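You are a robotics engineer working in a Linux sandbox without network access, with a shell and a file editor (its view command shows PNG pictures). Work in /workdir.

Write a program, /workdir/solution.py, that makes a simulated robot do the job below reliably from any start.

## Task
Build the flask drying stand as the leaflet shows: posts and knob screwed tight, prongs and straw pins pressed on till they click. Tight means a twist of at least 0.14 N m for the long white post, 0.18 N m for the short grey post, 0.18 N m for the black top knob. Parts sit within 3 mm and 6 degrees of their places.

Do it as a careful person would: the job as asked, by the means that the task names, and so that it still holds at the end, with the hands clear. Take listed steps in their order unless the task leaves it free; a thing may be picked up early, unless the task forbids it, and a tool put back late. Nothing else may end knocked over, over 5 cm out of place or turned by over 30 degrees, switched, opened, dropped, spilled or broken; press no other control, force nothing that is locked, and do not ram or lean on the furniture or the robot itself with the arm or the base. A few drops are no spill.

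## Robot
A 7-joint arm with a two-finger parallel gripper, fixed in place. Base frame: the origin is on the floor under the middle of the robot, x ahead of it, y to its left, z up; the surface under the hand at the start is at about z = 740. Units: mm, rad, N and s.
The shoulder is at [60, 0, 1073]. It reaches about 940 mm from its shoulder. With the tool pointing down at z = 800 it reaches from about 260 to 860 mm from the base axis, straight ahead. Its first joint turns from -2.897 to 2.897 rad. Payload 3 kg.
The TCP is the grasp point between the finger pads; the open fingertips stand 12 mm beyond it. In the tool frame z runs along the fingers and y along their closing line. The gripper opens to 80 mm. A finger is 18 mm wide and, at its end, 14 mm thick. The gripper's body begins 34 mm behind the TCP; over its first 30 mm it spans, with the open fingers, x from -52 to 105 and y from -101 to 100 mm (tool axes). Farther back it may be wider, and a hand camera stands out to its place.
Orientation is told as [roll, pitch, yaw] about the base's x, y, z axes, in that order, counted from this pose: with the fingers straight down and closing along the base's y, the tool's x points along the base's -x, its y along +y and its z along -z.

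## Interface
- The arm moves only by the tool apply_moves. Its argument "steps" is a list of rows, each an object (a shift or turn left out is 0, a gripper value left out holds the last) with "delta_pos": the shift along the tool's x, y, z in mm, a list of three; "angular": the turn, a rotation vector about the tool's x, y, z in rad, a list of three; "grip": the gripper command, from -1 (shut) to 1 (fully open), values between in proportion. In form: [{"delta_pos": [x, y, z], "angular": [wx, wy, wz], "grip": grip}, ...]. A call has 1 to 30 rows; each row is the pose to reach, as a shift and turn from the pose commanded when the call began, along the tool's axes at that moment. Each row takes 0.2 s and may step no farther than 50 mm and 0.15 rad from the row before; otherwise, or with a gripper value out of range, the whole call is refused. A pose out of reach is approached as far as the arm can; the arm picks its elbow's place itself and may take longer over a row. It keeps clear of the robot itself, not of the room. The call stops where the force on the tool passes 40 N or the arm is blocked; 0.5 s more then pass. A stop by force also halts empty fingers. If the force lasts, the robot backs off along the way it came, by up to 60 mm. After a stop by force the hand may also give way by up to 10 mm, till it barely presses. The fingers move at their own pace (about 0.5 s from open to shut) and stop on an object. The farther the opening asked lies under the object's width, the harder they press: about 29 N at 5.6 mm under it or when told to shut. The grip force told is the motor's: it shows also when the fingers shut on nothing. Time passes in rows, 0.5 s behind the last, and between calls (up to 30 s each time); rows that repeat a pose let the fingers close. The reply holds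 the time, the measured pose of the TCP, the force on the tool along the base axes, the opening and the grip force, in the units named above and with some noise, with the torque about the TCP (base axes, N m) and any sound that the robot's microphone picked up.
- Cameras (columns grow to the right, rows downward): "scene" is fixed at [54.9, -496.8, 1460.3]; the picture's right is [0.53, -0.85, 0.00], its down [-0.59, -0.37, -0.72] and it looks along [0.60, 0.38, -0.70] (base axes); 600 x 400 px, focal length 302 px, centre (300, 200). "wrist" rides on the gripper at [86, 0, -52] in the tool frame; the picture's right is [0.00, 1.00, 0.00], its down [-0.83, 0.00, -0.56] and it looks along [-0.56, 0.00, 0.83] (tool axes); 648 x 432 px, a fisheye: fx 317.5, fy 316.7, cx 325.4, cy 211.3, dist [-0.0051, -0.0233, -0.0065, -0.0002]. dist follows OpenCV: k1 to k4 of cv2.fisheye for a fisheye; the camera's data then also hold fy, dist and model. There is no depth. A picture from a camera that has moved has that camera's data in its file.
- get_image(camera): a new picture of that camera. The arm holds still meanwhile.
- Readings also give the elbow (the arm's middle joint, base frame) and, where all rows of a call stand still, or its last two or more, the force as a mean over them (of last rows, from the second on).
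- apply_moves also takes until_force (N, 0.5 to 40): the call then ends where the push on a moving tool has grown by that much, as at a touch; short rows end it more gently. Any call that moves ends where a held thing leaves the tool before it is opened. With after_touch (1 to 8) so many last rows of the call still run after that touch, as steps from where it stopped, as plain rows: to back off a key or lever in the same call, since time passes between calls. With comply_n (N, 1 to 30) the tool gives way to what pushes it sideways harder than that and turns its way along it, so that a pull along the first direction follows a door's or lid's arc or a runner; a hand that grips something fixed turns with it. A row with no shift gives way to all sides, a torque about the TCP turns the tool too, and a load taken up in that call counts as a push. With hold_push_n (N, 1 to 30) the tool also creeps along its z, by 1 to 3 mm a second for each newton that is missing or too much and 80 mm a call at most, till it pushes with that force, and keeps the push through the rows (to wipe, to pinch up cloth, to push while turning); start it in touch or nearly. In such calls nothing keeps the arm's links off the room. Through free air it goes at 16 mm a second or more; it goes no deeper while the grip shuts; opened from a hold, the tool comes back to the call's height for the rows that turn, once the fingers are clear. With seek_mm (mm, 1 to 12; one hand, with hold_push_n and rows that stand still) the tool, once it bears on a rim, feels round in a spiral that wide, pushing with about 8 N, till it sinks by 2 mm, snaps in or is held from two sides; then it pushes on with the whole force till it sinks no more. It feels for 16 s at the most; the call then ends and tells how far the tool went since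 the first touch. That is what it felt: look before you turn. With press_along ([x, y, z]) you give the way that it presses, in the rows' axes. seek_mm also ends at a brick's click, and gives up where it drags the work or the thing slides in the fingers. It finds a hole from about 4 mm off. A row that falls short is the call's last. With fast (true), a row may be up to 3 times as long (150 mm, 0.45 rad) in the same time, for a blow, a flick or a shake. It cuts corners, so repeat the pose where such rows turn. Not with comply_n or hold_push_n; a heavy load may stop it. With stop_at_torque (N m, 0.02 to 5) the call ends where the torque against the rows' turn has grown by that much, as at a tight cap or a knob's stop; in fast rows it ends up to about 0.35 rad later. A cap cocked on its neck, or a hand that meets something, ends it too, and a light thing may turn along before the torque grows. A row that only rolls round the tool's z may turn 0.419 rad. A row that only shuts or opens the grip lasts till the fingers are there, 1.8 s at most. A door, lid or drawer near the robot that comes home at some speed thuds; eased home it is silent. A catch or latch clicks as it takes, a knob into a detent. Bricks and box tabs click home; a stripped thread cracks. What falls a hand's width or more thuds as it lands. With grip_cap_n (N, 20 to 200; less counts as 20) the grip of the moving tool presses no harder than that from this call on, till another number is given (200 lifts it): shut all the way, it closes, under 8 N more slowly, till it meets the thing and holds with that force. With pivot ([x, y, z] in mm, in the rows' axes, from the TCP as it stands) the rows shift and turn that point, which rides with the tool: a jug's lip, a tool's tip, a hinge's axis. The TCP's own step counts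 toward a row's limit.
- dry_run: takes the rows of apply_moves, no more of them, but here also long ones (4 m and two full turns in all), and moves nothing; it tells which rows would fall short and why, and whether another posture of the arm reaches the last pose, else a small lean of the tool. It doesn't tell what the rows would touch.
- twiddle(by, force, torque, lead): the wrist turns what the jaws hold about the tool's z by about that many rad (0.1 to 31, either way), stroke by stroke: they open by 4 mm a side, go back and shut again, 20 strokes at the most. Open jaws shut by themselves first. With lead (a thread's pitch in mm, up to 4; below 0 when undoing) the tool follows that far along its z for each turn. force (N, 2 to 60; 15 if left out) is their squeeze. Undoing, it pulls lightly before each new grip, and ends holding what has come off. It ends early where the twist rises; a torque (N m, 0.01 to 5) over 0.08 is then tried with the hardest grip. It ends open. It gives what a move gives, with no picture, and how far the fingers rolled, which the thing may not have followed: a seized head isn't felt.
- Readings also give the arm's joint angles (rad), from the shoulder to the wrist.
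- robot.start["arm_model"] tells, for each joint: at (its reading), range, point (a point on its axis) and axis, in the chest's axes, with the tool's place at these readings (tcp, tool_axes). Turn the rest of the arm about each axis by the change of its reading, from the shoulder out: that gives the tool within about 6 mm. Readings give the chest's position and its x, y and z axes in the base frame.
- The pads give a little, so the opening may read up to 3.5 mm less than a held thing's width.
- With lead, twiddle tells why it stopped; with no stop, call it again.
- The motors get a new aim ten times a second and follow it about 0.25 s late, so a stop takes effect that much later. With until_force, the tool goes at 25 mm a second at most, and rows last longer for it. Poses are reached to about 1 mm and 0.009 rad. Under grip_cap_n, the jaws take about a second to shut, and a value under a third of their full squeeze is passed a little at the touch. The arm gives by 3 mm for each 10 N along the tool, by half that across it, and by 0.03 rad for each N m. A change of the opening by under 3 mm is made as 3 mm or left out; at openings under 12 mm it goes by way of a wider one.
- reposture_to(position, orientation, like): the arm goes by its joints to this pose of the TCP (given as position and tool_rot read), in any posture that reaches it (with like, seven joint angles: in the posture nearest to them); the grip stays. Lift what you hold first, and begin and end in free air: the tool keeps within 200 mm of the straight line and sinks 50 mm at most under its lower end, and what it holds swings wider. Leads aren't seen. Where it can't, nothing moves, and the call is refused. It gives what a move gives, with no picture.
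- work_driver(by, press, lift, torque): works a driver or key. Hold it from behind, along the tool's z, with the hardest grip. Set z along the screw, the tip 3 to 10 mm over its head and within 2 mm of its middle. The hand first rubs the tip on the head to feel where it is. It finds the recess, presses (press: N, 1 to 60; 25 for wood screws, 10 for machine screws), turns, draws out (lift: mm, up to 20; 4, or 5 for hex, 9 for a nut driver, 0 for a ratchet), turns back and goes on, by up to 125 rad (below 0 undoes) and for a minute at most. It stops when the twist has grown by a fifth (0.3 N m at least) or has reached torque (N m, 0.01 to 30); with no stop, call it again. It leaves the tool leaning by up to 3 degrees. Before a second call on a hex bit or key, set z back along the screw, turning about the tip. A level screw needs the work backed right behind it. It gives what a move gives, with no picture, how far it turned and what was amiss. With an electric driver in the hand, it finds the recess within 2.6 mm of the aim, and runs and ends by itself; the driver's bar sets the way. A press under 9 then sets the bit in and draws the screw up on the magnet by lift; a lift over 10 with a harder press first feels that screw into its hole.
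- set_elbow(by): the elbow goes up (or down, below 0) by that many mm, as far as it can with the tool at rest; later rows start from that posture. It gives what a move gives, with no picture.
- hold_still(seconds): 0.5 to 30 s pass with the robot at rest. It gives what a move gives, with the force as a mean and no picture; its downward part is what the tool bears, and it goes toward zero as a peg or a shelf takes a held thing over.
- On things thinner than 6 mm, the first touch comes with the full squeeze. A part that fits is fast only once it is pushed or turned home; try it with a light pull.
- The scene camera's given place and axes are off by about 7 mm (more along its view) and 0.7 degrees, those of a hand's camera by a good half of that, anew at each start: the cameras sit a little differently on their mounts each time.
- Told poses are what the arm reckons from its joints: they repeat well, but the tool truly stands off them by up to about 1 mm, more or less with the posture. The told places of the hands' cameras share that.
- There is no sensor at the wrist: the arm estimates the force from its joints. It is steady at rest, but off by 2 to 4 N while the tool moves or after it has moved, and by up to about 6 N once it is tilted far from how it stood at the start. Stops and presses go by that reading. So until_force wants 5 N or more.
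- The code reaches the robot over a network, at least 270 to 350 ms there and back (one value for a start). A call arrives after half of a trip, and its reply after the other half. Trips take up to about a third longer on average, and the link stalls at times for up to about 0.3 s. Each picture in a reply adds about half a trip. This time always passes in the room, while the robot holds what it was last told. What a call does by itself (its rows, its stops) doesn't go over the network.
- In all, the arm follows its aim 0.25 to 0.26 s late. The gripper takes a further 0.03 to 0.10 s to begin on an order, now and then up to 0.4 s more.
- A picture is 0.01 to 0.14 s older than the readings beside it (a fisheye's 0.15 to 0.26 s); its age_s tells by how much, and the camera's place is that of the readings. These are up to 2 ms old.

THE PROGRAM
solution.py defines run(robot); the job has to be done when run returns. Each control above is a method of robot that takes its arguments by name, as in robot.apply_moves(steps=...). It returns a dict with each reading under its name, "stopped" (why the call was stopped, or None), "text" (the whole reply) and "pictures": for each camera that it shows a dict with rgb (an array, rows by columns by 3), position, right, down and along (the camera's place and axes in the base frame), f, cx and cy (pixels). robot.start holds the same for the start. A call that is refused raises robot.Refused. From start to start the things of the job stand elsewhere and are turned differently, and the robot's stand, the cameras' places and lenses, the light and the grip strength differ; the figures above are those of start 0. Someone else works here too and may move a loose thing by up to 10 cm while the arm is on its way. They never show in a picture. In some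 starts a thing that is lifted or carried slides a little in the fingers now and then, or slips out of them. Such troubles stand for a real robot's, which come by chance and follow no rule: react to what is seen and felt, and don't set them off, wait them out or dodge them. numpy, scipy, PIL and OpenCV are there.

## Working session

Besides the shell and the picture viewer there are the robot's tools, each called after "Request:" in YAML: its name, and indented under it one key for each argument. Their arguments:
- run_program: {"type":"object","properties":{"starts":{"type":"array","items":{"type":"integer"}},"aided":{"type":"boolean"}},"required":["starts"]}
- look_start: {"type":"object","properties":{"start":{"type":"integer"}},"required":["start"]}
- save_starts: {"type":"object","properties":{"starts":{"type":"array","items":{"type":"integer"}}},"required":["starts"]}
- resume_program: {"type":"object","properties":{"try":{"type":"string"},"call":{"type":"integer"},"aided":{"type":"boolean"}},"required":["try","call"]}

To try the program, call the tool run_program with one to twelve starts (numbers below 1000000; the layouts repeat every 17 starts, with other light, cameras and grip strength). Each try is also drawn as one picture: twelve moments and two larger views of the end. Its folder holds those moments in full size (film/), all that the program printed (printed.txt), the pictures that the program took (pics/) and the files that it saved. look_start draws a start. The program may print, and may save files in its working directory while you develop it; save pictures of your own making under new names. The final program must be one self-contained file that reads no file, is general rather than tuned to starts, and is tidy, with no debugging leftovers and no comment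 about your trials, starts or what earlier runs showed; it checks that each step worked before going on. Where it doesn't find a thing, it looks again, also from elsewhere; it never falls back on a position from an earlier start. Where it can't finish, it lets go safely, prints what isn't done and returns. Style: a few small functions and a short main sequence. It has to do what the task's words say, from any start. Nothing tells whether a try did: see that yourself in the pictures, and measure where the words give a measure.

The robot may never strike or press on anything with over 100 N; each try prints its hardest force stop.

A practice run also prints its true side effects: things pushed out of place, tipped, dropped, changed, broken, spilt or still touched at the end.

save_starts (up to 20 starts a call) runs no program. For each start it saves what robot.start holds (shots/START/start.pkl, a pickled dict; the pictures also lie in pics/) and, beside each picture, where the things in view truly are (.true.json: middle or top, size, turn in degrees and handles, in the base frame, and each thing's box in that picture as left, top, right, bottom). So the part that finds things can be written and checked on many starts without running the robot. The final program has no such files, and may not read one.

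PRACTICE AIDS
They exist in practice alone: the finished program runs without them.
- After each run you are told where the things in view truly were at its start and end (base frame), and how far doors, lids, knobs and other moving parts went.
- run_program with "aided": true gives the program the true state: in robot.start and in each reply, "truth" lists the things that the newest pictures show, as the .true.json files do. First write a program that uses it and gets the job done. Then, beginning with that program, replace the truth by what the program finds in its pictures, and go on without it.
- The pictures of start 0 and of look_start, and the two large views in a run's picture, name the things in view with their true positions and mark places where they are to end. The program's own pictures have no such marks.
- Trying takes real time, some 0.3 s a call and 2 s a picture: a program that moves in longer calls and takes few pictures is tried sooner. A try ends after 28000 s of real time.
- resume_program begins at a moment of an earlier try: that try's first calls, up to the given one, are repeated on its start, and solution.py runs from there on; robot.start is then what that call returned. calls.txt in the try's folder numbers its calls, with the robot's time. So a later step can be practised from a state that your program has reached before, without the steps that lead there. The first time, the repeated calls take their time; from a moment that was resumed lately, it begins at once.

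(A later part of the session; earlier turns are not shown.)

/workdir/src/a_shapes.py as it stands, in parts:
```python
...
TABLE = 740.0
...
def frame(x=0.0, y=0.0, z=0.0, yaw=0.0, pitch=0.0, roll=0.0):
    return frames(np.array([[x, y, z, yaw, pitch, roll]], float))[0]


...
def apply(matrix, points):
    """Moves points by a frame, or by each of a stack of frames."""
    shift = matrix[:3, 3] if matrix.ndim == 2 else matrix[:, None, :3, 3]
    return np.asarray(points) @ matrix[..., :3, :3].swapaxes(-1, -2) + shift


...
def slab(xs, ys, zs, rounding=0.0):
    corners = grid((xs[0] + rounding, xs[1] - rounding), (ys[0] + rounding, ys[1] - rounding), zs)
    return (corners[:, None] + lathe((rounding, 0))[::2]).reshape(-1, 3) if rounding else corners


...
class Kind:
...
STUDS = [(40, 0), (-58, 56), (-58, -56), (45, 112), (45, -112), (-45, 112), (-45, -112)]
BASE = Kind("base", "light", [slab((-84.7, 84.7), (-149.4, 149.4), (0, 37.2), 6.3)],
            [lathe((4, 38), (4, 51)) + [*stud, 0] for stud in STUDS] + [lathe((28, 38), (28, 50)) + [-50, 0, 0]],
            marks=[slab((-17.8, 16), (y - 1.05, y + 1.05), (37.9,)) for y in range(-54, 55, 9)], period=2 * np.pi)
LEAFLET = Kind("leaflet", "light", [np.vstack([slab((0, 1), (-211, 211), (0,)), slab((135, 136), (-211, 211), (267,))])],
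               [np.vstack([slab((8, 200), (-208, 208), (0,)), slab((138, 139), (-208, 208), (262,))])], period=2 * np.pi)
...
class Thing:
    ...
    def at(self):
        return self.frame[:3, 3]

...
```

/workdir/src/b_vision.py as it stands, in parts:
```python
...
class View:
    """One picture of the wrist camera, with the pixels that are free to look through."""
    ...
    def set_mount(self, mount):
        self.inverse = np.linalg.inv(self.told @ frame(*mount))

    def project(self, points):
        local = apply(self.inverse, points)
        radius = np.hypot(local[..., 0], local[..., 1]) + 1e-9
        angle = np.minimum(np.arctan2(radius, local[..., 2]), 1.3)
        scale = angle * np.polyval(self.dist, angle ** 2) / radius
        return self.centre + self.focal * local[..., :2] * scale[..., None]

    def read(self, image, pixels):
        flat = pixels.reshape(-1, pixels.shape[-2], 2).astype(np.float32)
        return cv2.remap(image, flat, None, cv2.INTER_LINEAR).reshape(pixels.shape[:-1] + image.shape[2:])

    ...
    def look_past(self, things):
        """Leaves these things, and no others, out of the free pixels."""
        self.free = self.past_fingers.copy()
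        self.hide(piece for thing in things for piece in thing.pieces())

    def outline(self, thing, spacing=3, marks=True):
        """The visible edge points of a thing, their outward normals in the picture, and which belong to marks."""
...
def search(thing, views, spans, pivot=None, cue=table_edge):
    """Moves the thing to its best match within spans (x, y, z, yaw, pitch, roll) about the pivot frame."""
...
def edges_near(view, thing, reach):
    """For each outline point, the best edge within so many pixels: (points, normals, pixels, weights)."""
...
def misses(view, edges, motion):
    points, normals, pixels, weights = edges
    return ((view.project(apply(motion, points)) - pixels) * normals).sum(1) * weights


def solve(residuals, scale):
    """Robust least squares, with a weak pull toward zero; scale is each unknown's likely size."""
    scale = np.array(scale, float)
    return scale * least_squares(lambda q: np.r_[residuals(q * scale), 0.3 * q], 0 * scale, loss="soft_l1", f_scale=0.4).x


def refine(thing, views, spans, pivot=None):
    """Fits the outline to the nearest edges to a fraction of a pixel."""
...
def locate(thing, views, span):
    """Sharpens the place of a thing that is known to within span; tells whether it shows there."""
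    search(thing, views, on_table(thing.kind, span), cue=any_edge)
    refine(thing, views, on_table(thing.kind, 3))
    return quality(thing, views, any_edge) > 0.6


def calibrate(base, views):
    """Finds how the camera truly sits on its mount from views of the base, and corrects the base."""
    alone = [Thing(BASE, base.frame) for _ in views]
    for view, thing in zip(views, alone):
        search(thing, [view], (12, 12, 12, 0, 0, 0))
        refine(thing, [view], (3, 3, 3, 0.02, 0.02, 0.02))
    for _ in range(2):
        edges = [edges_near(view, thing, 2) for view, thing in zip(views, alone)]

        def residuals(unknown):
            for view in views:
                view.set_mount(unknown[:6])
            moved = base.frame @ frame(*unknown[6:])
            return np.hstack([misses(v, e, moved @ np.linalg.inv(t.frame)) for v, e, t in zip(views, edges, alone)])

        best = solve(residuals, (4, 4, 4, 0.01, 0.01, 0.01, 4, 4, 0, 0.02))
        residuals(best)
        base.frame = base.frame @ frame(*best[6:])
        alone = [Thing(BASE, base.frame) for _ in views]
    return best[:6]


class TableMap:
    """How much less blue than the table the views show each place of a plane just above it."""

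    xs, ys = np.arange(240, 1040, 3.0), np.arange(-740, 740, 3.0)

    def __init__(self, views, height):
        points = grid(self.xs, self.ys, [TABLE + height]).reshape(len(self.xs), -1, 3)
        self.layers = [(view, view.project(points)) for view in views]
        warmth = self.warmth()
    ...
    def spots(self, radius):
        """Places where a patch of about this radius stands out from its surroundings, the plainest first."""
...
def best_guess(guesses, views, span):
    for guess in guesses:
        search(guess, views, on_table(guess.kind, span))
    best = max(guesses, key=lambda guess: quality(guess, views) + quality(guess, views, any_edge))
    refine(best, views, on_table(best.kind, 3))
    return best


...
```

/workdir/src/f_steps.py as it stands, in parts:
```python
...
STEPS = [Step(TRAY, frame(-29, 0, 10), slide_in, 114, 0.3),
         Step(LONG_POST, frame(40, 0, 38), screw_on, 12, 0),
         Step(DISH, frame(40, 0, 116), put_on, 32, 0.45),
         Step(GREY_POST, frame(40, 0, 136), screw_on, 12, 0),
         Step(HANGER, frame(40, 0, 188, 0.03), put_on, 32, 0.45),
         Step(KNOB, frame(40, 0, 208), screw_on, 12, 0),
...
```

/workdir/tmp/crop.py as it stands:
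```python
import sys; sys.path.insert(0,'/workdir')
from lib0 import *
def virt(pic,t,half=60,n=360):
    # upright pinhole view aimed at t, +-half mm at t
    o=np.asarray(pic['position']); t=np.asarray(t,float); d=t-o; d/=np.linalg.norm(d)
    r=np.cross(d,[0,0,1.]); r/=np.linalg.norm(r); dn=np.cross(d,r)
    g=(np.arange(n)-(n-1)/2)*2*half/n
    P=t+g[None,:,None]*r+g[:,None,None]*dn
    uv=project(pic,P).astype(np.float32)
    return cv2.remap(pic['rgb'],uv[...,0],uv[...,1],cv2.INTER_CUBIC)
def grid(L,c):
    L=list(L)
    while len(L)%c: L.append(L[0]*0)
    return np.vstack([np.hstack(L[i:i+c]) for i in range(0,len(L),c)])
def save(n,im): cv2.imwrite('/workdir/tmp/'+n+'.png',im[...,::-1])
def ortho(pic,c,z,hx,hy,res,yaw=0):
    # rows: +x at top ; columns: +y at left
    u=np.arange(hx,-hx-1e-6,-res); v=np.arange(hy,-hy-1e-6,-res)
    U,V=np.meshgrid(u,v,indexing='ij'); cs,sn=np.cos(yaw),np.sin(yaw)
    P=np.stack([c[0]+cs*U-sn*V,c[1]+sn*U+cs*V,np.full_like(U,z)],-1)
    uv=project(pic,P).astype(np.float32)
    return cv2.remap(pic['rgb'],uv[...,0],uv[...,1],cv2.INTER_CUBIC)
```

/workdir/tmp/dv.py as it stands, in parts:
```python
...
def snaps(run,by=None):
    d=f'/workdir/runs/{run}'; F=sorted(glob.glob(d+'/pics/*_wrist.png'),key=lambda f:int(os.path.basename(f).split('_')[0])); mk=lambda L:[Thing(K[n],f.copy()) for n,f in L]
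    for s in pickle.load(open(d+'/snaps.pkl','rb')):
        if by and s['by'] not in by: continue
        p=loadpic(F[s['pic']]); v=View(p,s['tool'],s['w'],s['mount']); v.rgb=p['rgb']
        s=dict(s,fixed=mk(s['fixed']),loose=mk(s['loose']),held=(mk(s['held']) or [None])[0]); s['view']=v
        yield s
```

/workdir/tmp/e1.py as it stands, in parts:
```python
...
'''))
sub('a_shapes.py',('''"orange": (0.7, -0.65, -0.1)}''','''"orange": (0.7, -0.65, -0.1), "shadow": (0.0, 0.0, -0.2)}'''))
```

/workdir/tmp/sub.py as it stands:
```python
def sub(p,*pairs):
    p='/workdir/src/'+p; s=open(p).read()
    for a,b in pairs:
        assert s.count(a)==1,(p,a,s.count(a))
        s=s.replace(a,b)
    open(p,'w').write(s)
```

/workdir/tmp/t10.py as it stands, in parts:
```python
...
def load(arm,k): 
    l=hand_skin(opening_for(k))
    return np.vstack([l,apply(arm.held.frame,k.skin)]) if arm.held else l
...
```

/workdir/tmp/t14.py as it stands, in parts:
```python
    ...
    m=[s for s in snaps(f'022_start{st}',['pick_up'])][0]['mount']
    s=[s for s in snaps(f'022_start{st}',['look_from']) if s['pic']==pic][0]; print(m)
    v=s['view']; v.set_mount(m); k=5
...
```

View /workdir/tmp/a.png

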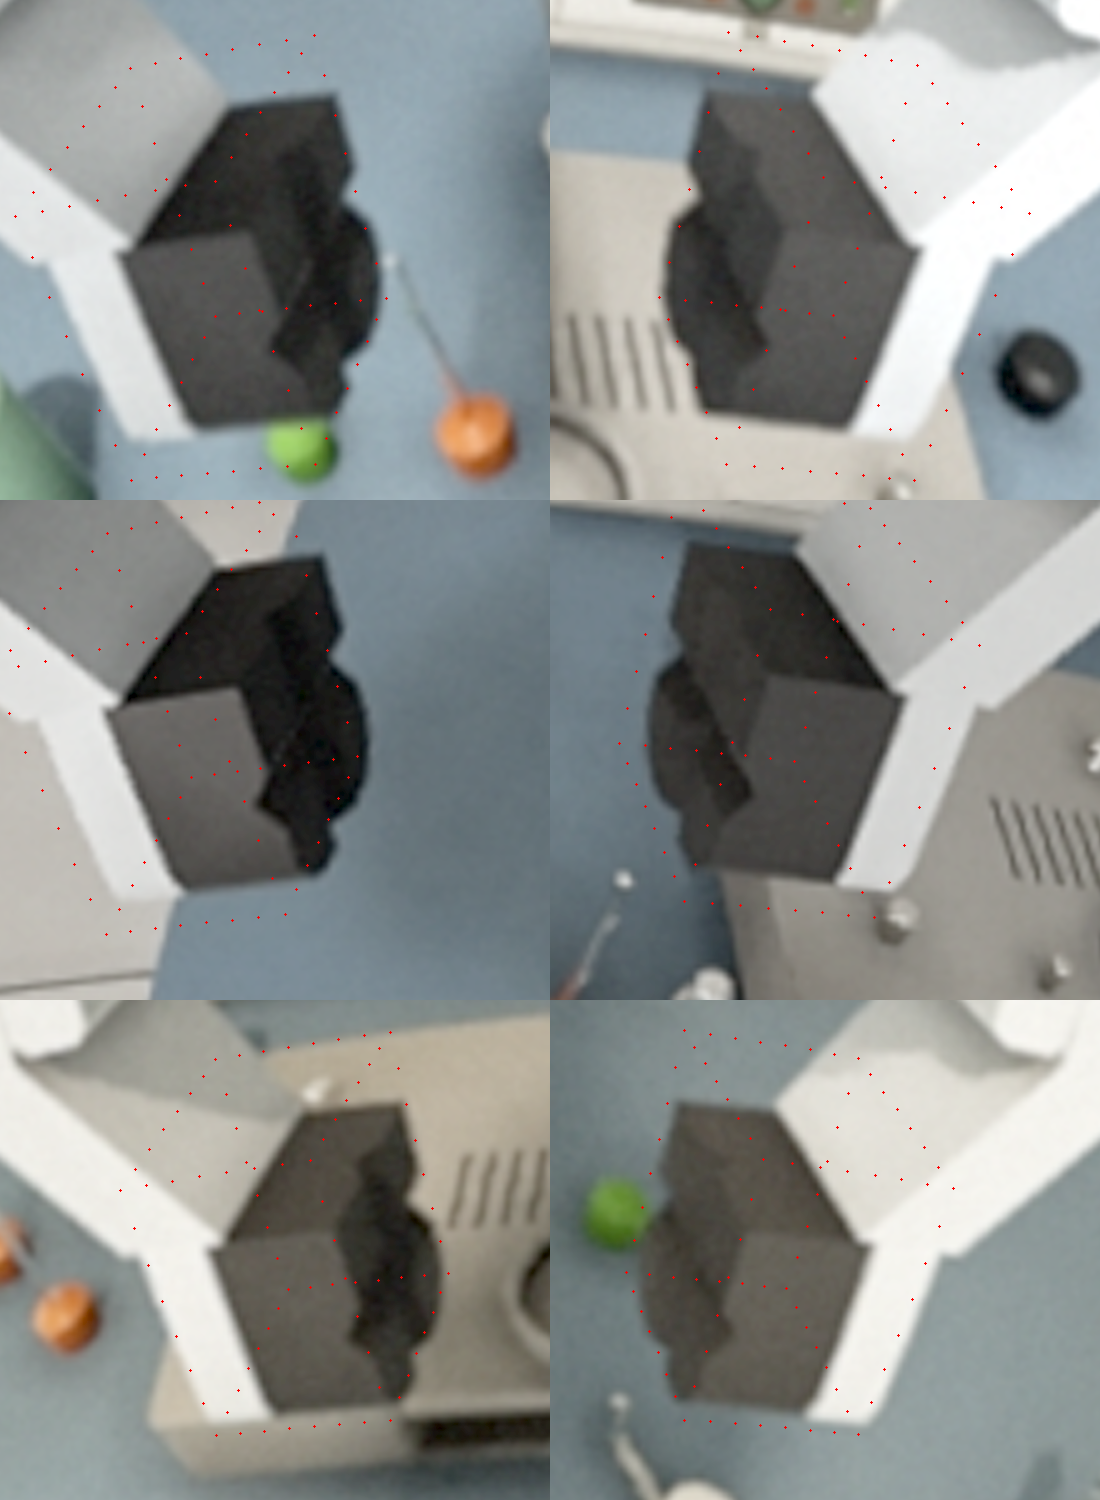

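```bash
cd /workdir/tmp && cat > t17.py <<'E'
from dv import *
RUNS=['020_start%d'%k for k in (1,2,3,4,7,8)]+['022_start%d'%k for k in (9,10,11,12,13,14,15,16,17,22)]
def padkind(x=(-8,8),y=(40.3,50),z=(-7.5,9.5)):
    P=[slab(x,y,z),slab(x,(-y[1],-y[0]),z)]
    return Kind('pads','dark',[],[np.vstack(P)],marks=P)
D={}
for run in RUNS:
    S=[]
    for s in snaps(run,['look_from','line_up']):
        if s['by']=='look_from' and s['pic']>10: continue
        if s['by']=='line_up' and (s['done']>12 or s['pic']>130 or (run[:3]=='020' and s['done']>8)): continue
        S.append(s)
    L=[s for s in S if s['by']=='line_up']; m=L[0]['mount']; B=L[0]['fixed'][0].frame; out=[]
    pads=Thing(padkind(),np.eye(4)); off=None
    for s in S:
        v=s['view']; v.set_mount(m)
        if s['by']=='look_from':
            v.free=np.ones_like(v.free)
            if off is None: t=Thing(pads.kind,s['tool']); 
            else: t=Thing(pads.kind,s['tool']@off)
            for _ in range(3 if off is None else 1): refine(t,[v],(2,2,2,0.005,0.005,0.005))
            off=np.linalg.inv(s['tool'])@t.frame
            e=edges_near(v,t,2); pe=(apply(np.linalg.inv(t.frame),e[0]),)+e[1:]
            v.look_past([])
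        else:
            pe=None; v.look_past(s['loose']+s['fixed'][2:]+[Thing(s['held'].kind,s['tool']@s['held'].frame)])
        b=Thing(BASE,B if s['by']=='look_from' else s['fixed'][0].frame); locate(b,[v],7); refine(b,[v],(2,2,2,0.01,0.01,0.01)); e=edges_near(v,b,2)
        be=(apply(np.linalg.inv(b.frame),e[0]),)+e[1:]+(v.outline(b,2)[2],)
        out.append(dict(by=s['by'],done=s['done'],tool=s['tool'],told=v.told,cam=(v.centre,v.focal,v.dist),pe=pe,be=be))
    D[run]=(m,B,out); print(run,len(out),off[:3,3],flush=True)
pickle.dump(D,open('ba.pkl','wb'))
E
python t17.py
```

```text
020_start1 28 [-1.4   0.61  2.01]
020_start2 28 [-0.41  0.42  1.73]
020_start3 29 [-1.72  0.77  2.06]
020_start4 28 [-1.85 -0.49  1.63]
020_start7 21 [-1.03 -1.39  1.61]
020_start8 30 [-0.97 -0.08  2.16]
022_start9 36 [-2.6  -0.12  2.42]
022_start10 36 [-0.63 -0.13  2.24]
022_start11 36 [-2.25 -0.03  2.1 ]
022_start12 14 [-1.45  0.74  1.47]
022_start13 39 [-2.19  0.06  1.73]
022_start14 36 [-1.12  0.11  3.05]
022_start15 14 [-1.71  1.05  2.44]
022_start16 36 [-1.82 -0.64  2.29]
022_start17 14 [-0.64  0.57  2.2 ]
022_start22 17 [-1.14  1.04  2.19]
```

```bash
cd /workdir/tmp && cat > t18.py <<'E'
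from dv import *
from scipy.sparse import lil_matrix
D=pickle.load(open('ba.pkl','rb')); R=list(D)
def proj(o,m,P):
    v=View.__new__(View); v.centre,v.focal,v.dist=o['cam']; v.told=o['told']; v.set_mount(m); return v.project(P)
NS=13
def padpts(P,g):
    Q=P.copy(); s=np.sign(P[:,1]); Q[:,0]=P[:,0]*(1+g[0]/8)+g[1]; Q[:,2]=P[:,2]+(P[:,2]-1)*g[2]/8.5+g[3]; a=np.abs(P[:,1]); Q[:,1]=s*(a+(a-45)*g[4]/5+g[5]); return Q
def basepts(P,mk,g):
    Q=P.copy(); Q[:,0]*=1+g[6]/84.7*~mk; Q[:,1]*=1+g[7]/149.4*~mk; Q[:,2]+=np.where(mk,g[10],P[:,2]/37.2*g[8]+(1-P[:,2]/37.2)*g[9]); Q[:,0]+=mk*g[11]; Q[:,1]*=1+mk*g[12]/54; return Q
def res_run(run,g,u,USEPAD=True,only=None):
    m,B,out=D[run]; r=[]
    for o in out:
        if only and o['by']!=only: continue
        b=B@frame(u[6],u[7],0,u[8]/100) if o['done']<=1 else B@frame(u[9],u[10],0,u[11]/100)
        mm=u[:6]*[1,1,1,.01,.01,.01]
        P,n,px,w,mk=o['be']
        if len(P): k=slice(None,None,2); r.append((((proj(o,mm,apply(b,basepts(P,mk,g)))-px)*n).sum(1)*w)[k])
        if o['pe'] and USEPAD:
            P,n,px,w=o['pe']; r.append((((proj(o,mm,apply(o['tool'],padpts(P,g)))-px)*n).sum(1)*w)[::2])
    return np.r_[np.hstack(r),0.05*u,0.5*(u[9:12]-u[6:9])]
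def jac(f,x):
    f0=f(x); return f0,np.stack([(f(x+1e-3*e)-f0)/1e-3 for e in np.eye(len(x))],1)
if __name__=='__main__':
  g=np.zeros(NS); U={r:np.r_[D[r][0]*[1,1,1,100,100,100],np.zeros(6)] for r in R}
  for it in range(6):
    H=np.eye(NS)*0.01; bb=np.zeros(NS); keep={}; tot=[]
    for r in R:
        f0,J=jac(lambda x:res_run(r,x[:NS],x[NS:]),np.r_[g,U[r]]); w=1/np.sqrt(1+(f0/0.4)**2); tot.append(np.abs(f0))
        A=J.T@(J*w[:,None]); b=J.T@(f0*w); Ai=np.linalg.inv(A[NS:,NS:]); keep[r]=(Ai,A[NS:,:NS],b[NS:])
        H+=A[:NS,:NS]-A[:NS,NS:]@Ai@A[NS:,:NS]; bb+=b[:NS]-A[:NS,NS:]@Ai@b[NS:]
    dg=-np.linalg.solve(H,bb); g+=dg
    for r in R: Ai,C,b=keep[r]; U[r]-=Ai@(b+C@dg)
    print(it,np.mean(np.hstack(tot)).round(3),g,flush=True)
  for r in R: print(r,U[r][:6],'was',D[r][0]*[1,1,1,100,100,100],'base',(D[r][1]@frame(*U[r][6:8]))[:2,3],U[r][9:]-U[r][6:9])
  print(np.mean([U[r][:6] for r in R],0),np.std([U[r][:6] for r in R],0))
  pickle.dump((g,U),open('ba_out.pkl','wb'))
E
python t18.py
```

```text
0 0.839 [ 0.3  -7.34  0.57  4.43  0.68  3.72  0.13  0.39  1.06  4.31  1.27  0.05 -0.03]
1 0.406 [ 0.21 -7.53  0.55  4.66  0.75  3.71  0.13  0.42  1.18  4.58  1.39  0.06 -0.04]
2 0.378 [ 0.18 -7.52  0.54  4.71  0.78  3.65  0.13  0.42  1.2   4.64  1.42  0.06 -0.05]
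3 0.373 [ 0.16 -7.49  0.53  4.73  0.79  3.61  0.13  0.42  1.21  4.64  1.42  0.06 -0.05]
4 0.371 [ 0.15 -7.46  0.52  4.74  0.79  3.58  0.14  0.43  1.21  4.65  1.42  0.06 -0.05]
5 0.371 [ 0.14 -7.44  0.52  4.74  0.8   3.56  0.14  0.43  1.2   4.65  1.42  0.06 -0.05]
020_start1 [-1.83  1.97 -2.25  1.36  0.54  0.38] was [-0.98  1.87 -0.74  1.2   0.35  0.6 ] base [725.14  80.75] [0.54 0.97 0.65]
020_start2 [-2.03 -4.8   0.75 -0.67  0.17 -0.03] was [-1.23 -4.87  1.85 -0.78 -0.02  0.17] base [723.78  80.74] [0.55 0.46 0.45]
020_start3 [-3.66 -1.36 -4.77 -0.12  0.29 -0.34] was [-2.78 -1.21 -3.29 -0.2   0.05 -0.06] base [725.15 -19.05] [0.75 1.1  0.72]
020_start4 [ 3.59  4.05  3.31  0.02 -0.14  0.46] was [2.92 4.22 4.5  0.15 0.03 0.77] base [724.95 -19.89] [ 0.51  0.02 -0.3 ]
020_start7 [ 1.02  1.9   2.33  0.39 -0.28  0.06] was [-0.02  1.87  3.36  0.46 -0.03  0.26] base [ 724.33 -120.38] [ 0.08 -0.21 -0.18]
020_start8 [ 0.31 -1.48 -2.83 -0.67 -0.4  -0.06] was [ 0.28 -1.71 -1.39 -0.66 -0.36  0.12] base [724.43  79.63] [-0.01 -0.24 -0.16]
022_start9 [-1.52  2.11  2.05 -0.07  0.25 -0.36] was [-1.42  2.53  3.57 -0.09  0.22  0.03] base [ 726.37 -120.57] [1.3  0.45 0.1 ]
022_start10 [-0.18 -0.89 -7.52  0.19  0.34 -0.14] was [-0.15 -1.57 -6.    0.13  0.36 -0.11] base [ 774.1 -219.8] [ 0.26  0.29 -0.03]
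022_start11 [-3.58 -1.94  4.08 -0.01  0.06  0.65] was [-3.47 -1.47  5.6  -0.05  0.04  1.02] base [726.24 -18.78] [1.09 0.58 0.21]
022_start12 [-4.67  3.49 -3.56  0.75  0.31 -0.43] was [-3.49  3.29 -2.24  0.65  0.06 -0.27] base [724.88  80.37] [0. 0. 0.]
022_start13 [-2.53  0.49 -5.22  0.34  0.24 -0.47] was [-2.42  0.52 -3.69  0.31  0.25 -0.21] base [726.03  79.95] [0.55 0.45 0.21]
022_start14 [-1.42 -0.14  2.15  0.18 -0.07  0.16] was [-2.13 -0.47  3.6   0.33  0.12  0.32] base [725.15 -20.86] [ 1.05 -0.54 -0.7 ]
022_start15 [ 5.67  1.71  2.1  -0.24  0.55  0.12] was [ 6.58  1.25  3.77 -0.31  0.33  0.23] base [724.32  82.01] [0. 0. 0.]
022_start16 [-4.71  2.52 -3.32  0.16 -0.03  0.63] was [-4.73  2.24 -2.22  0.25 -0.06  0.78] base [724.49 -20.01] [ 0.17 -0.01 -0.15]
022_start17 [2.37 1.13 1.99 0.34 0.35 0.83] was [3.03 0.29 3.14 0.28 0.2  0.8 ] base [724.12 -19.81] [-0.  0.  0.]
022_start22 [ 0.78  2.03  3.52 -0.29  0.07  0.22] was [ 1.83  1.29  4.78 -0.34 -0.18  0.23] base [ 724.32 -119.42] [0. 0. 0.]
[-0.77  0.67 -0.45  0.1   0.14  0.11] [2.87 2.23 3.56 0.49 0.27 0.39]
```

```bash
cd /workdir/tmp && python - <<'E'
s=open('t18.py').read()
s=s.replace("b=B@frame(u[6],u[7],0,u[8]/100) if o['done']<=1 else B@frame(u[9],u[10],0,u[11]/100)","b=B@frame(u[6],u[7],u[12],u[8]/100) if o['done']<=1 else B@frame(u[9],u[10],u[12],u[11]/100)")
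s=s.replace("np.zeros(6)] for r in R}","np.zeros(7)] for r in R}").replace("H=np.eye(NS)*0.01;","H=np.eye(NS)*0.01; H[1,1]=H[10,10]=1e9;").replace("U[r][9:]-U[r][6:9])","U[r][9:12]-U[r][6:9],U[r][12].round(2))")
open('t18.py','w').write(s)
E
python t18.py | tail -19
```

```text
4 0.364 [-0.53 -0.   -0.18  0.11  0.34 -0.29  0.13  0.41 -0.22  3.21  0.    0.04 -0.05]
5 0.364 [-0.53 -0.   -0.18  0.12  0.35 -0.3   0.13  0.41 -0.22  3.21  0.    0.04 -0.05]
020_start1 [-1.79  1.82 -2.27  1.35  0.54  0.32] was [-0.98  1.87 -0.74  1.2   0.35  0.6 ] base [725.11  80.77] [0.49 0.96 0.65] 1.57
020_start2 [-1.88 -4.57  0.92 -0.69  0.14  0.06] was [-1.23 -4.87  1.85 -0.78 -0.02  0.17] base [723.84  80.78] [0.66 0.46 0.47] 1.16
020_start3 [-3.47 -1.39 -4.56 -0.14  0.24 -0.32] was [-2.78 -1.21 -3.29 -0.2   0.05 -0.06] base [725.17 -19.01] [0.83 1.11 0.72] 1.22
020_start4 [ 3.38  3.63  3.62  0.05 -0.1   0.41] was [2.92 4.22 4.5  0.15 0.03 0.77] base [724.97 -19.92] [ 0.61  0.02 -0.3 ] 0.8
020_start7 [ 1.01  1.48  3.3   0.4  -0.29  0.11] was [-0.02  1.87  3.36  0.46 -0.03  0.26] base [ 724.44 -120.39] [ 0.17 -0.24 -0.17] -0.02
020_start8 [ 0.33 -1.36 -2.81 -0.67 -0.41 -0.03] was [ 0.28 -1.71 -1.39 -0.66 -0.36  0.12] base [724.44  79.63] [ 0.   -0.24 -0.16] 1.51
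022_start9 [-1.37  1.98  1.73 -0.07  0.21 -0.47] was [-1.42  2.53  3.57 -0.09  0.22  0.03] base [ 726.32 -120.55] [1.21 0.46 0.1 ] 1.94
022_start10 [-0.23 -0.66 -7.61  0.2   0.34 -0.12] was [-0.15 -1.57 -6.    0.13  0.36 -0.11] base [ 774.13 -219.83] [ 0.21  0.29 -0.04] 1.8
022_start11 [-3.31 -1.76  3.81 -0.04 -0.01  0.64] was [-3.47 -1.47  5.6  -0.05  0.04  1.02] base [726.25 -18.74] [1.05 0.59 0.21] 1.83
022_start12 [-4.36  3.25 -3.18  0.73  0.24 -0.44] was [-3.49  3.29 -2.24  0.65  0.06 -0.27] base [724.88  80.44] [0. 0. 0.] 0.98
022_start13 [-2.36  0.31 -4.85  0.32  0.19 -0.46] was [-2.42  0.52 -3.69  0.31  0.25 -0.21] base [726.06  79.96] [0.62 0.45 0.19] 0.95
022_start14 [-1.25 -0.06  2.03  0.17 -0.11  0.16] was [-2.13 -0.47  3.6   0.33  0.12  0.32] base [725.16 -20.85] [ 1.02 -0.52 -0.7 ] 1.62
022_start15 [ 5.04  1.51  1.93 -0.23  0.73  0.01] was [ 6.58  1.25  3.77 -0.31  0.33  0.23] base [724.32  81.93] [0. 0. 0.] 1.75
022_start16 [-4.32  2.4  -3.27  0.15 -0.13  0.6 ] was [-4.73  2.24 -2.22  0.25 -0.06  0.78] base [724.48 -19.96] [ 0.16  0.01 -0.17] 1.43
022_start17 [2.07 1.17 2.06 0.36 0.42 0.88] was [3.03 0.29 3.14 0.28 0.2  0.8 ] base [724.12 -19.86] [-0.  0.  0.] 1.17
022_start22 [ 0.61  1.92  3.42 -0.29  0.12  0.18] was [ 1.83  1.29  4.78 -0.34 -0.18  0.23] base [ 724.31 -119.42] [0. 0. 0.] 1.46
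[-0.74  0.6  -0.36  0.1   0.13  0.1 ] [2.62 2.07 3.54 0.48 0.29 0.39]
```

```bash
cd /workdir/tmp && cat > t19.py <<'E'
from t18 import *
g,U=pickle.load(open('ba_out.pkl','rb'))
for name,dz,dpad,usepad in (('dz0 nopad',0,1.3,False),('dz0',0,1.3,True),('dz1.3',1.3,0,True),('free',None,0,True)):
    G=g.copy(); G[3]+=dpad; E={}; Z=[]
    for r in R:
        def f(x):
            return res_run(r,G,np.r_[x[:9],x[6:9],x[9] if dz is None else dz],usepad,'look_from')
        x=least_squares(f,np.r_[U[r][:9],1],loss='soft_l1',f_scale=0.4).x; Z.append(x[9]); z=x[9] if dz is None else dz
        m,B,out=D[r]; mm=x[:6]*[1,1,1,.01,.01,.01]; b0=B@frame(x[6],x[7],z,x[8]/100)
        for o in out:
            if o['by']!='line_up' or o['done']==0 or len(o['be'][0])<50: continue
            P,n,px,w,mk=o['be']; Q=basepts(P,mk,G)
            y=least_squares(lambda y:np.r_[((proj(o,mm,apply(b0@frame(y[0],y[1],0,y[2]/100),Q))-px)*n).sum(1)*w,0.1*y],np.zeros(3),loss='soft_l1',f_scale=0.4).x
            seat=STEPS[o['done']].seat[:3,3]; E.setdefault(STEPS[o['done']].kind.name,[]).append((apply(frame(y[0],y[1],0,y[2]/100),seat)-seat)[:2])
    print(name,np.round(Z,1) if dz is None else '')
    print('   ',*['%s %s±%s;'%(k[-6:],np.mean(e,0).round(1),np.std(e,0).round(1)) for k,e in E.items()])
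E
python t19.py
```

```text
dz0 nopad 
    e post [0.4 0.2]±[0.2 0.1]; d dish [0.5 0.3]±[0.3 0.4]; y post [0.4 0.3]±[0.3 0.4]; hanger [0.5 0.3]±[0.4 0.5]; p knob [0.6 0.2]±[0.5 0.5]; sh cup [1.7 0.3]±[0.6 0.6]; aw pin [0.8 0.3]±[0.5 0.4];  prong [1.  0.1]±[0.6 0.5];
dz0 
    e post [0.2 0.1]±[0.3 0.2]; d dish [0.4 0.3]±[0.3 0.4]; y post [0.3 0.3]±[0.3 0.4]; hanger [0.5 0.3]±[0.3 0.5]; p knob [0.6 0.3]±[0.4 0.5]; sh cup [1.5 0.3]±[0.4 0.5]; aw pin [0.8 0.3]±[0.5 0.5];  prong [0.9 0.1]±[0.6 0.5];
dz1.3 
    e post [0.1 0.1]±[0.3 0.2]; d dish [0.3 0.3]±[0.3 0.4]; y post [0.2 0.3]±[0.3 0.4]; hanger [0.3 0.3]±[0.3 0.5]; p knob [0.5 0.2]±[0.5 0.5]; sh cup [0.8 0.3]±[0.4 0.5]; aw pin [0.7 0.3]±[0.5 0.5];  prong [0.8 0.1]±[0.6 0.5];
free [ 1.3  0.8  1.3  0.8 -0.1  1.3  2.1  1.8  2.   0.9  1.4  1.7  1.8  0.9  1.1  1.4]
    e post [0.1 0.2]±[0.3 0.1]; d dish [0.3 0.3]±[0.2 0.4]; y post [0.2 0.3]±[0.2 0.4]; hanger [0.3 0.3]±[0.3 0.5]; p knob [0.4 0.2]±[0.4 0.5]; sh cup [0.7 0.3]±[0.3 0.5]; aw pin [0.7 0.4]±[0.5 0.5];  prong [0.8 0.1]±[0.6 0.5];
```

```bash
cd /workdir/tmp && cat > e2.py <<'E'
from sub import sub
s=open('/workdir/src/b_vision.py').read()
a=s.index('def calibrate('); b=s.index('class TableMap')
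s=s[:a]+'''def calibrate(base, views):
    """Finds how the camera truly sits on its mount from views of the base and the pads, and corrects the base."""
    sightings = [(view, kind) for view in views for kind in (BASE, PADS)]
    for rough in (True, False):
        found = []
        for view, kind in sightings:
            view.free = view.past_fingers if kind is BASE else np.ones_like(view.free)
            thing = Thing(kind, base.frame if kind is BASE else view.tool)
            if rough:
                search(thing, [view], (12, 12, 12, 0, 0, 0) if kind is BASE else (7, 7, 7, 0, 0, 0), cue=any_edge)
                refine(thing, [view], (3, 3, 3, 0.02, 0.02, 0.02))
            found.append((edges_near(view, thing, 2), np.linalg.inv(thing.frame)))

        def residuals(unknown):
            for view in views:
                view.set_mount(unknown[:6])
            moved = base.frame @ frame(*unknown[6:])
            return np.hstack([misses(view, edges, (moved if kind is BASE else view.tool) @ back)
                              for (view, kind), (edges, back) in zip(sightings, found)])

        best = solve(residuals, (4, 4, 4, 0.01, 0.01, 0.01, 4, 4, 2, 0.02))
        residuals(best)
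        base.frame = base.frame @ frame(*best[6:])
    return best[:6]


'''+s[b:]
open('/workdir/src/b_vision.py','w').write(s)
sub('a_shapes.py',
('[slab((-84.7, 84.7), (-149.4, 149.4), (0, 37.2), 6.3)]','[slab((-84.8, 84.8), (-149.8, 149.8), (3.2, 37), 6.3)]'),
('LEAFLET = Kind(','PADS = Kind("open finger pads", "dark", [slab((-7.5, 7.5), ys, (-7.2, 9.4)) for ys in ((-50.05, -39.7), (39.7, 50.05))])\nLEAFLET = Kind('))
E
python e2.py; cat > t20.py <<'E'
from dv import *
import time
g,U=pickle.load(open('ba_out.pkl','rb')); out={}
for run in list(U)[int(sys.argv[1])::2]:
    S=[]
    for s in snaps(run,['look_from']):
        S.append(s)
        if len(S)==10: break
    V=[s['view'] for s in S]; t0=time.time()
    B=best_guess([Thing(BASE, frame(*spot, TABLE)) for spot in TableMap(V[:6], 38).spots(140)[:3]],V[:6],60)
    m=calibrate(B,V); print(run,m*[1,1,1,100,100,100]-U[run][:6],B.at,round(B.at[2]-740-U[run][12],2),round(time.time()-t0),flush=True); out[run]=(m,B.frame)
pickle.dump(out,open(f'cal{sys.argv[1]}.pkl','wb'))
E
(python t20.py 0 > o1.txt & python t20.py 1 > o2.txt; wait); cat o1.txt o2.txt
```

```text
020_start1 [-0.15  0.26  0.21 -0.08  0.02  0.12] [725.02  80.69 741.31] -0.25 5
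020_start3 [-0.16 -0.04 -0.03  0.    0.01 -0.02] [725.17 -19.12 741.26] 0.04 7
020_start7 [ 0.05 -0.01  0.06 -0.01 -0.    0.03] [ 724.3  -120.36  739.82] -0.16 4
022_start9 [-0.01 -0.2  -0.26 -0.01 -0.   -0.07] [ 726.29 -120.58  742.1 ] 0.16 6
022_start11 [-0.04 -0.16 -0.24 -0.01  0.03 -0.09] [726.28 -18.75 742.05] 0.22 6
022_start13 [-0.11 -0.29 -0.35 -0.02  0.08 -0.14] [726.01  80.   741.38] 0.43 5
022_start15 [-0.03 -0.02 -0.04  0.02  0.01 -0.01] [724.33  81.93 741.78] 0.02 6
022_start17 [-0.07  0.1  -0.2  -0.01  0.01  0.02] [724.11 -19.88 741.23] 0.06 6
020_start2 [-0.01  0.24  0.04  0.01 -0.01  0.12] [723.8   80.73 740.86] -0.31 8
020_start4 [ 0.03 -0.06 -0.07  0.05  0.   -0.02] [724.92 -19.92 740.92] 0.12 7
020_start8 [ 0.08  0.07 -0.02  0.04  0.    0.05] [724.33  79.69 741.38] -0.13 6
022_start10 [-0.16  0.12 -0.17 -0.11  0.08  0.03] [ 774.03 -219.81  741.86] 0.06 7
022_start12 [-0.09  0.07 -0.06 -0.01  0.03  0.02] [724.87  80.44 740.98] -0.0 6
022_start14 [ 0.16 -0.14 -0.19  0.06 -0.   -0.05] [725.08 -20.76 741.8 ] 0.17 5
022_start16 [ 0.18  0.26  0.26  0.09 -0.06  0.17] [724.36 -19.95 740.78] -0.65 5
022_start22 [-0.02  0.05 -0.09  0.01  0.01  0.01] [ 724.28 -119.41  741.46] -0.01 5
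```

```bash
cd /workdir && ls && cat build.sh && wc -l src/*.py && cat src/a_shapes.py
```

```text
__pycache__
arm0.py
arm1.py
build.sh
lib0.py
pics
runs
shots
solution.py
src
start0
tmp
#!/bin/bash
cd /workdir; if [ "$1" = final ]; then cat src/[a-y]_*.py > solution.py; else cat src/[a-z]_*.py > solution.py; fi; python -m py_compile solution.py && wc -l solution.py
  176 src/a_shapes.py
  277 src/b_vision.py
  173 src/c_reach.py
  103 src/d_arm.py
   98 src/e_bench.py
  305 src/f_steps.py
   68 src/z_dev.py
 1200 total
"""Builds the flask drying stand from its loose parts, guided by the wrist camera and by feel.

Lengths are in mm, angles in rad. A tool pose is (x, y, z, yaw, pitch); a frame is a 4 x 4 matrix.
"""
from dataclasses import dataclass, field
from functools import cached_property, lru_cache
from itertools import product

import cv2
import numpy as np
from scipy import ndimage
from scipy.optimize import least_squares, linear_sum_assignment
from scipy.spatial import ConvexHull, cKDTree
from scipy.spatial.transform import Rotation

TABLE = 740.0
SHOULDER = np.array([60.0, 0.0, 1073.0])
FINGERS_DOWN = np.diag([-1.0, 1.0, -1.0, 1.0])


class Trouble(Exception):
    """Something did not go as planned."""


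# ---------------------------------------------------------------- frames

def frames(rows):
    """One frame for each row of (x, y, z, yaw, pitch) or (x, y, z, yaw, pitch, roll)."""
    result = np.tile(np.eye(4), (len(rows), 1, 1))
    result[:, :3, :3] = Rotation.from_euler("ZYX"[:rows.shape[1] - 3], rows[:, 3:]).as_matrix()
    result[:, :3, 3] = rows[:, :3]
    return result


def frame(x=0.0, y=0.0, z=0.0, yaw=0.0, pitch=0.0, roll=0.0):
    return frames(np.array([[x, y, z, yaw, pitch, roll]], float))[0]


def tool_frame(pose):
    return frame(*pose) @ FINGERS_DOWN


def apply(matrix, points):
    """Moves points by a frame, or by each of a stack of frames."""
    shift = matrix[:3, 3] if matrix.ndim == 2 else matrix[:, None, :3, 3]
    return np.asarray(points) @ matrix[..., :3, :3].swapaxes(-1, -2) + shift


def heading(matrix):
    return np.arctan2(matrix[1, 0], matrix[0, 0])


def wrap(angle, period=2 * np.pi):
    return (angle + period / 2) % period - period / 2


def grid(*axes):
    return np.stack(np.meshgrid(*axes, indexing="ij"), -1).reshape(-1, len(axes)).astype(float)


# ---------------------------------------------------------------- shapes, as convex pieces

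def lathe(*profile):
    """A piece turned about z from (radius, height) pairs."""
    turn = np.linspace(0, 2 * np.pi, 32, endpoint=False)
    return np.vstack([np.c_[r * np.cos(turn), r * np.sin(turn), np.full(32, z)] for r, z in profile])


def slab(xs, ys, zs, rounding=0.0):
    corners = grid((xs[0] + rounding, xs[1] - rounding), (ys[0] + rounding, ys[1] - rounding), zs)
    return (corners[:, None] + lathe((rounding, 0))[::2]).reshape(-1, 3) if rounding else corners


def wire(start, end, radius):
    ball = np.array([d for d in product((-1, 0, 1), repeat=3) if any(d)])
    ball = radius * ball / np.linalg.norm(ball, axis=1)[:, None]
    return np.vstack([ball + start, ball + end])


def thrice(piece):
    return [apply(frame(yaw=k * 2 * np.pi / 3), piece) for k in range(3)]


def skin(pieces, spacing):
    """Points all over the surface of the pieces."""
    found = []
    for piece in pieces:
        planes = ConvexHull(piece).equations
        points = grid(*[np.linspace(a, b, int((b - a) / spacing) + 2) for a, b in zip(piece.min(0), piece.max(0))])
        outside = points @ planes[:, :3].T + planes[:, 3]
        depth = outside.max(1)
        found.append((points - depth[:, None] * planes[outside.argmax(1), :3])[np.abs(depth) < spacing / 2])
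    return np.vstack(found)


def fingers(opening):
    pad = slab((-9, 9), (0, 14), (-10, 12))
    knuckle = np.vstack([grid((-10, 10), (7, 16), (0,)), grid((-14, 14), (10, 44), (-28, -45))])
    return [(piece + [0, opening / 2, 0]) * [1, side, 1] for piece in (pad, knuckle) for side in (-1, 1)]


PALM = slab((-34, 34), (-103, 103), (-50, -33))
HOUSING = [slab((-33, 33), (-102, 102), (-130, -33.5)), lathe((52, -130), (52, -250)),
           np.vstack([slab((-55, -25), (-51, 51), (-45,)), slab((-61, -25), (-51, 51), (-110, -62))]),
           np.vstack([slab((25, 100), (-21, 21), (-49,)), slab((25, 120), (-21, 21), (-125, -75))])]


@dataclass(eq=False)
class Kind:
    name: str
    colour: str
    body: list                                    # pieces whose outline shows well
    faint: list = field(default_factory=list)     # pieces that are hard to see, such as chrome
    marks: list = field(default_factory=list)     # flat dark patches
    period: float = 0.0                           # turn after which it looks the same; 0 if round
    grip: tuple = (0.0, 0.0, 0.0)                 # where the fingers take it
    width: float = 0.0                            # its thickness there

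    @cached_property
    def radius(self):
        return np.abs(self.body[0][:, :2]).max()

    @cached_property
    def skin(self):
        return skin(self.body + self.faint, 6)


def post(shoulder):
    return dict(body=[lathe((14, 0), (14, 13), (11, 17.5)), lathe((11, 14), (11, shoulder - 0.5))],
                faint=[lathe((4, shoulder), (4, shoulder + 32))], grip=(0, 0, shoulder + 1), width=22)


STUDS = [(40, 0), (-58, 56), (-58, -56), (45, 112), (45, -112), (-45, 112), (-45, -112)]
BASE = Kind("base", "light", [slab((-84.8, 84.8), (-149.8, 149.8), (3.2, 37), 6.3)],
            [lathe((4, 38), (4, 51)) + [*stud, 0] for stud in STUDS] + [lathe((28, 38), (28, 50)) + [-50, 0, 0]],
            marks=[slab((-17.8, 16), (y - 1.05, y + 1.05), (37.9,)) for y in range(-54, 55, 9)], period=2 * np.pi)
PADS = Kind("open finger pads", "dark", [slab((-7.5, 7.5), ys, (-7.2, 9.4)) for ys in ((-50.05, -39.7), (39.7, 50.05))])
LEAFLET = Kind("leaflet", "light", [np.vstack([slab((0, 1), (-211, 211), (0,)), slab((135, 136), (-211, 211), (267,))])],
               [np.vstack([slab((8, 200), (-208, 208), (0,)), slab((138, 139), (-208, 208), (262,))])], period=2 * np.pi)
TRAY = Kind("drip tray", "light",
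            [np.vstack([slab((-55.2, 55.2), (-61, 61), (17,), 8.5), slab((-53.3, 53.3), (-59.5, 59.5), (3,), 8.5)]),
             slab((-80.2, -54), (-15, 15), (1, 19), 1)], period=2 * np.pi, grip=(-68, 0, 17), width=30)
LONG_POST = Kind("long white post", "light", **post(78))
GREY_POST = Kind("short grey post", "dark", **post(52))
DISH = Kind("lid dish", "green", [lathe((43.3, 0), (48.1, 9.3)), lathe((13, 0), (13, 20))], marks=[lathe((4.4, 20))],
            grip=(0, 0, 17), width=26)
HANGER = Kind("seal hanger", "light", [lathe((13, 0), (13, 20))] + thrice(wire((-13, 0, 3), (-40.5, 0, 3), 1.8))
              + thrice(wire((-40.5, 0, 3), (-48.5, 0, 16.6), 1.8)), marks=[lathe((4.4, 20))], period=2 * np.pi / 3,
              grip=(0, 0, 20.5), width=26)
KNOB = Kind("top knob", "dark", [lathe((15.2, 0), (16, 16), (12, 21.5))], grip=(0, 0, 15), width=32)
CUP = Kind("brush cup", "green", [lathe((23, 0), (23, 71.5))], grip=(0, 0, 60), width=46)
PIN = Kind("straw pin", "orange", [lathe((11, 0), (11.4, 15.3), (3, 20))], [lathe((2, 20), (2, 100))],
           grip=(0, 0, 85), width=4)
PRONG = Kind("flask prong", "light", [lathe((14.8, 0), (15, 12.7), (7, 18))],
             [lathe((6, 18), (6, 127)), lathe((4, 127), (4, 139))], grip=(0, 0, 118), width=12)
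TIP = Kind("prong tip", "lime", [lathe((9.6, 0), (10.3, 6), (10.3, 16), (6.6, 21.8), (3, 24))],
           grip=(0, 0, 14), width=21)
PARTS = (TRAY, DISH, TIP, PIN, LONG_POST, HANGER, PRONG, GREY_POST, KNOB, CUP)    # the easiest to see first

# Each colour against the table, as log red/green, log blue/green and log brightness.
COLOURS = {"light": (0.14, -0.11, 0.4), "dark": (0.11, -0.09, -0.5), "green": (-0.1, -0.3, 0.0),
           "lime": (-0.25, -0.95, 0.0), "orange": (0.7, -0.65, -0.1), "shadow": (0.0, 0.0, -0.2)}


@dataclass(eq=False)
class Thing:
    kind: Kind
    frame: np.ndarray

    @property
    def at(self):
        return self.frame[:3, 3]

    def pieces(self):
        return [apply(self.frame, piece) for piece in self.kind.body + self.kind.faint]
```

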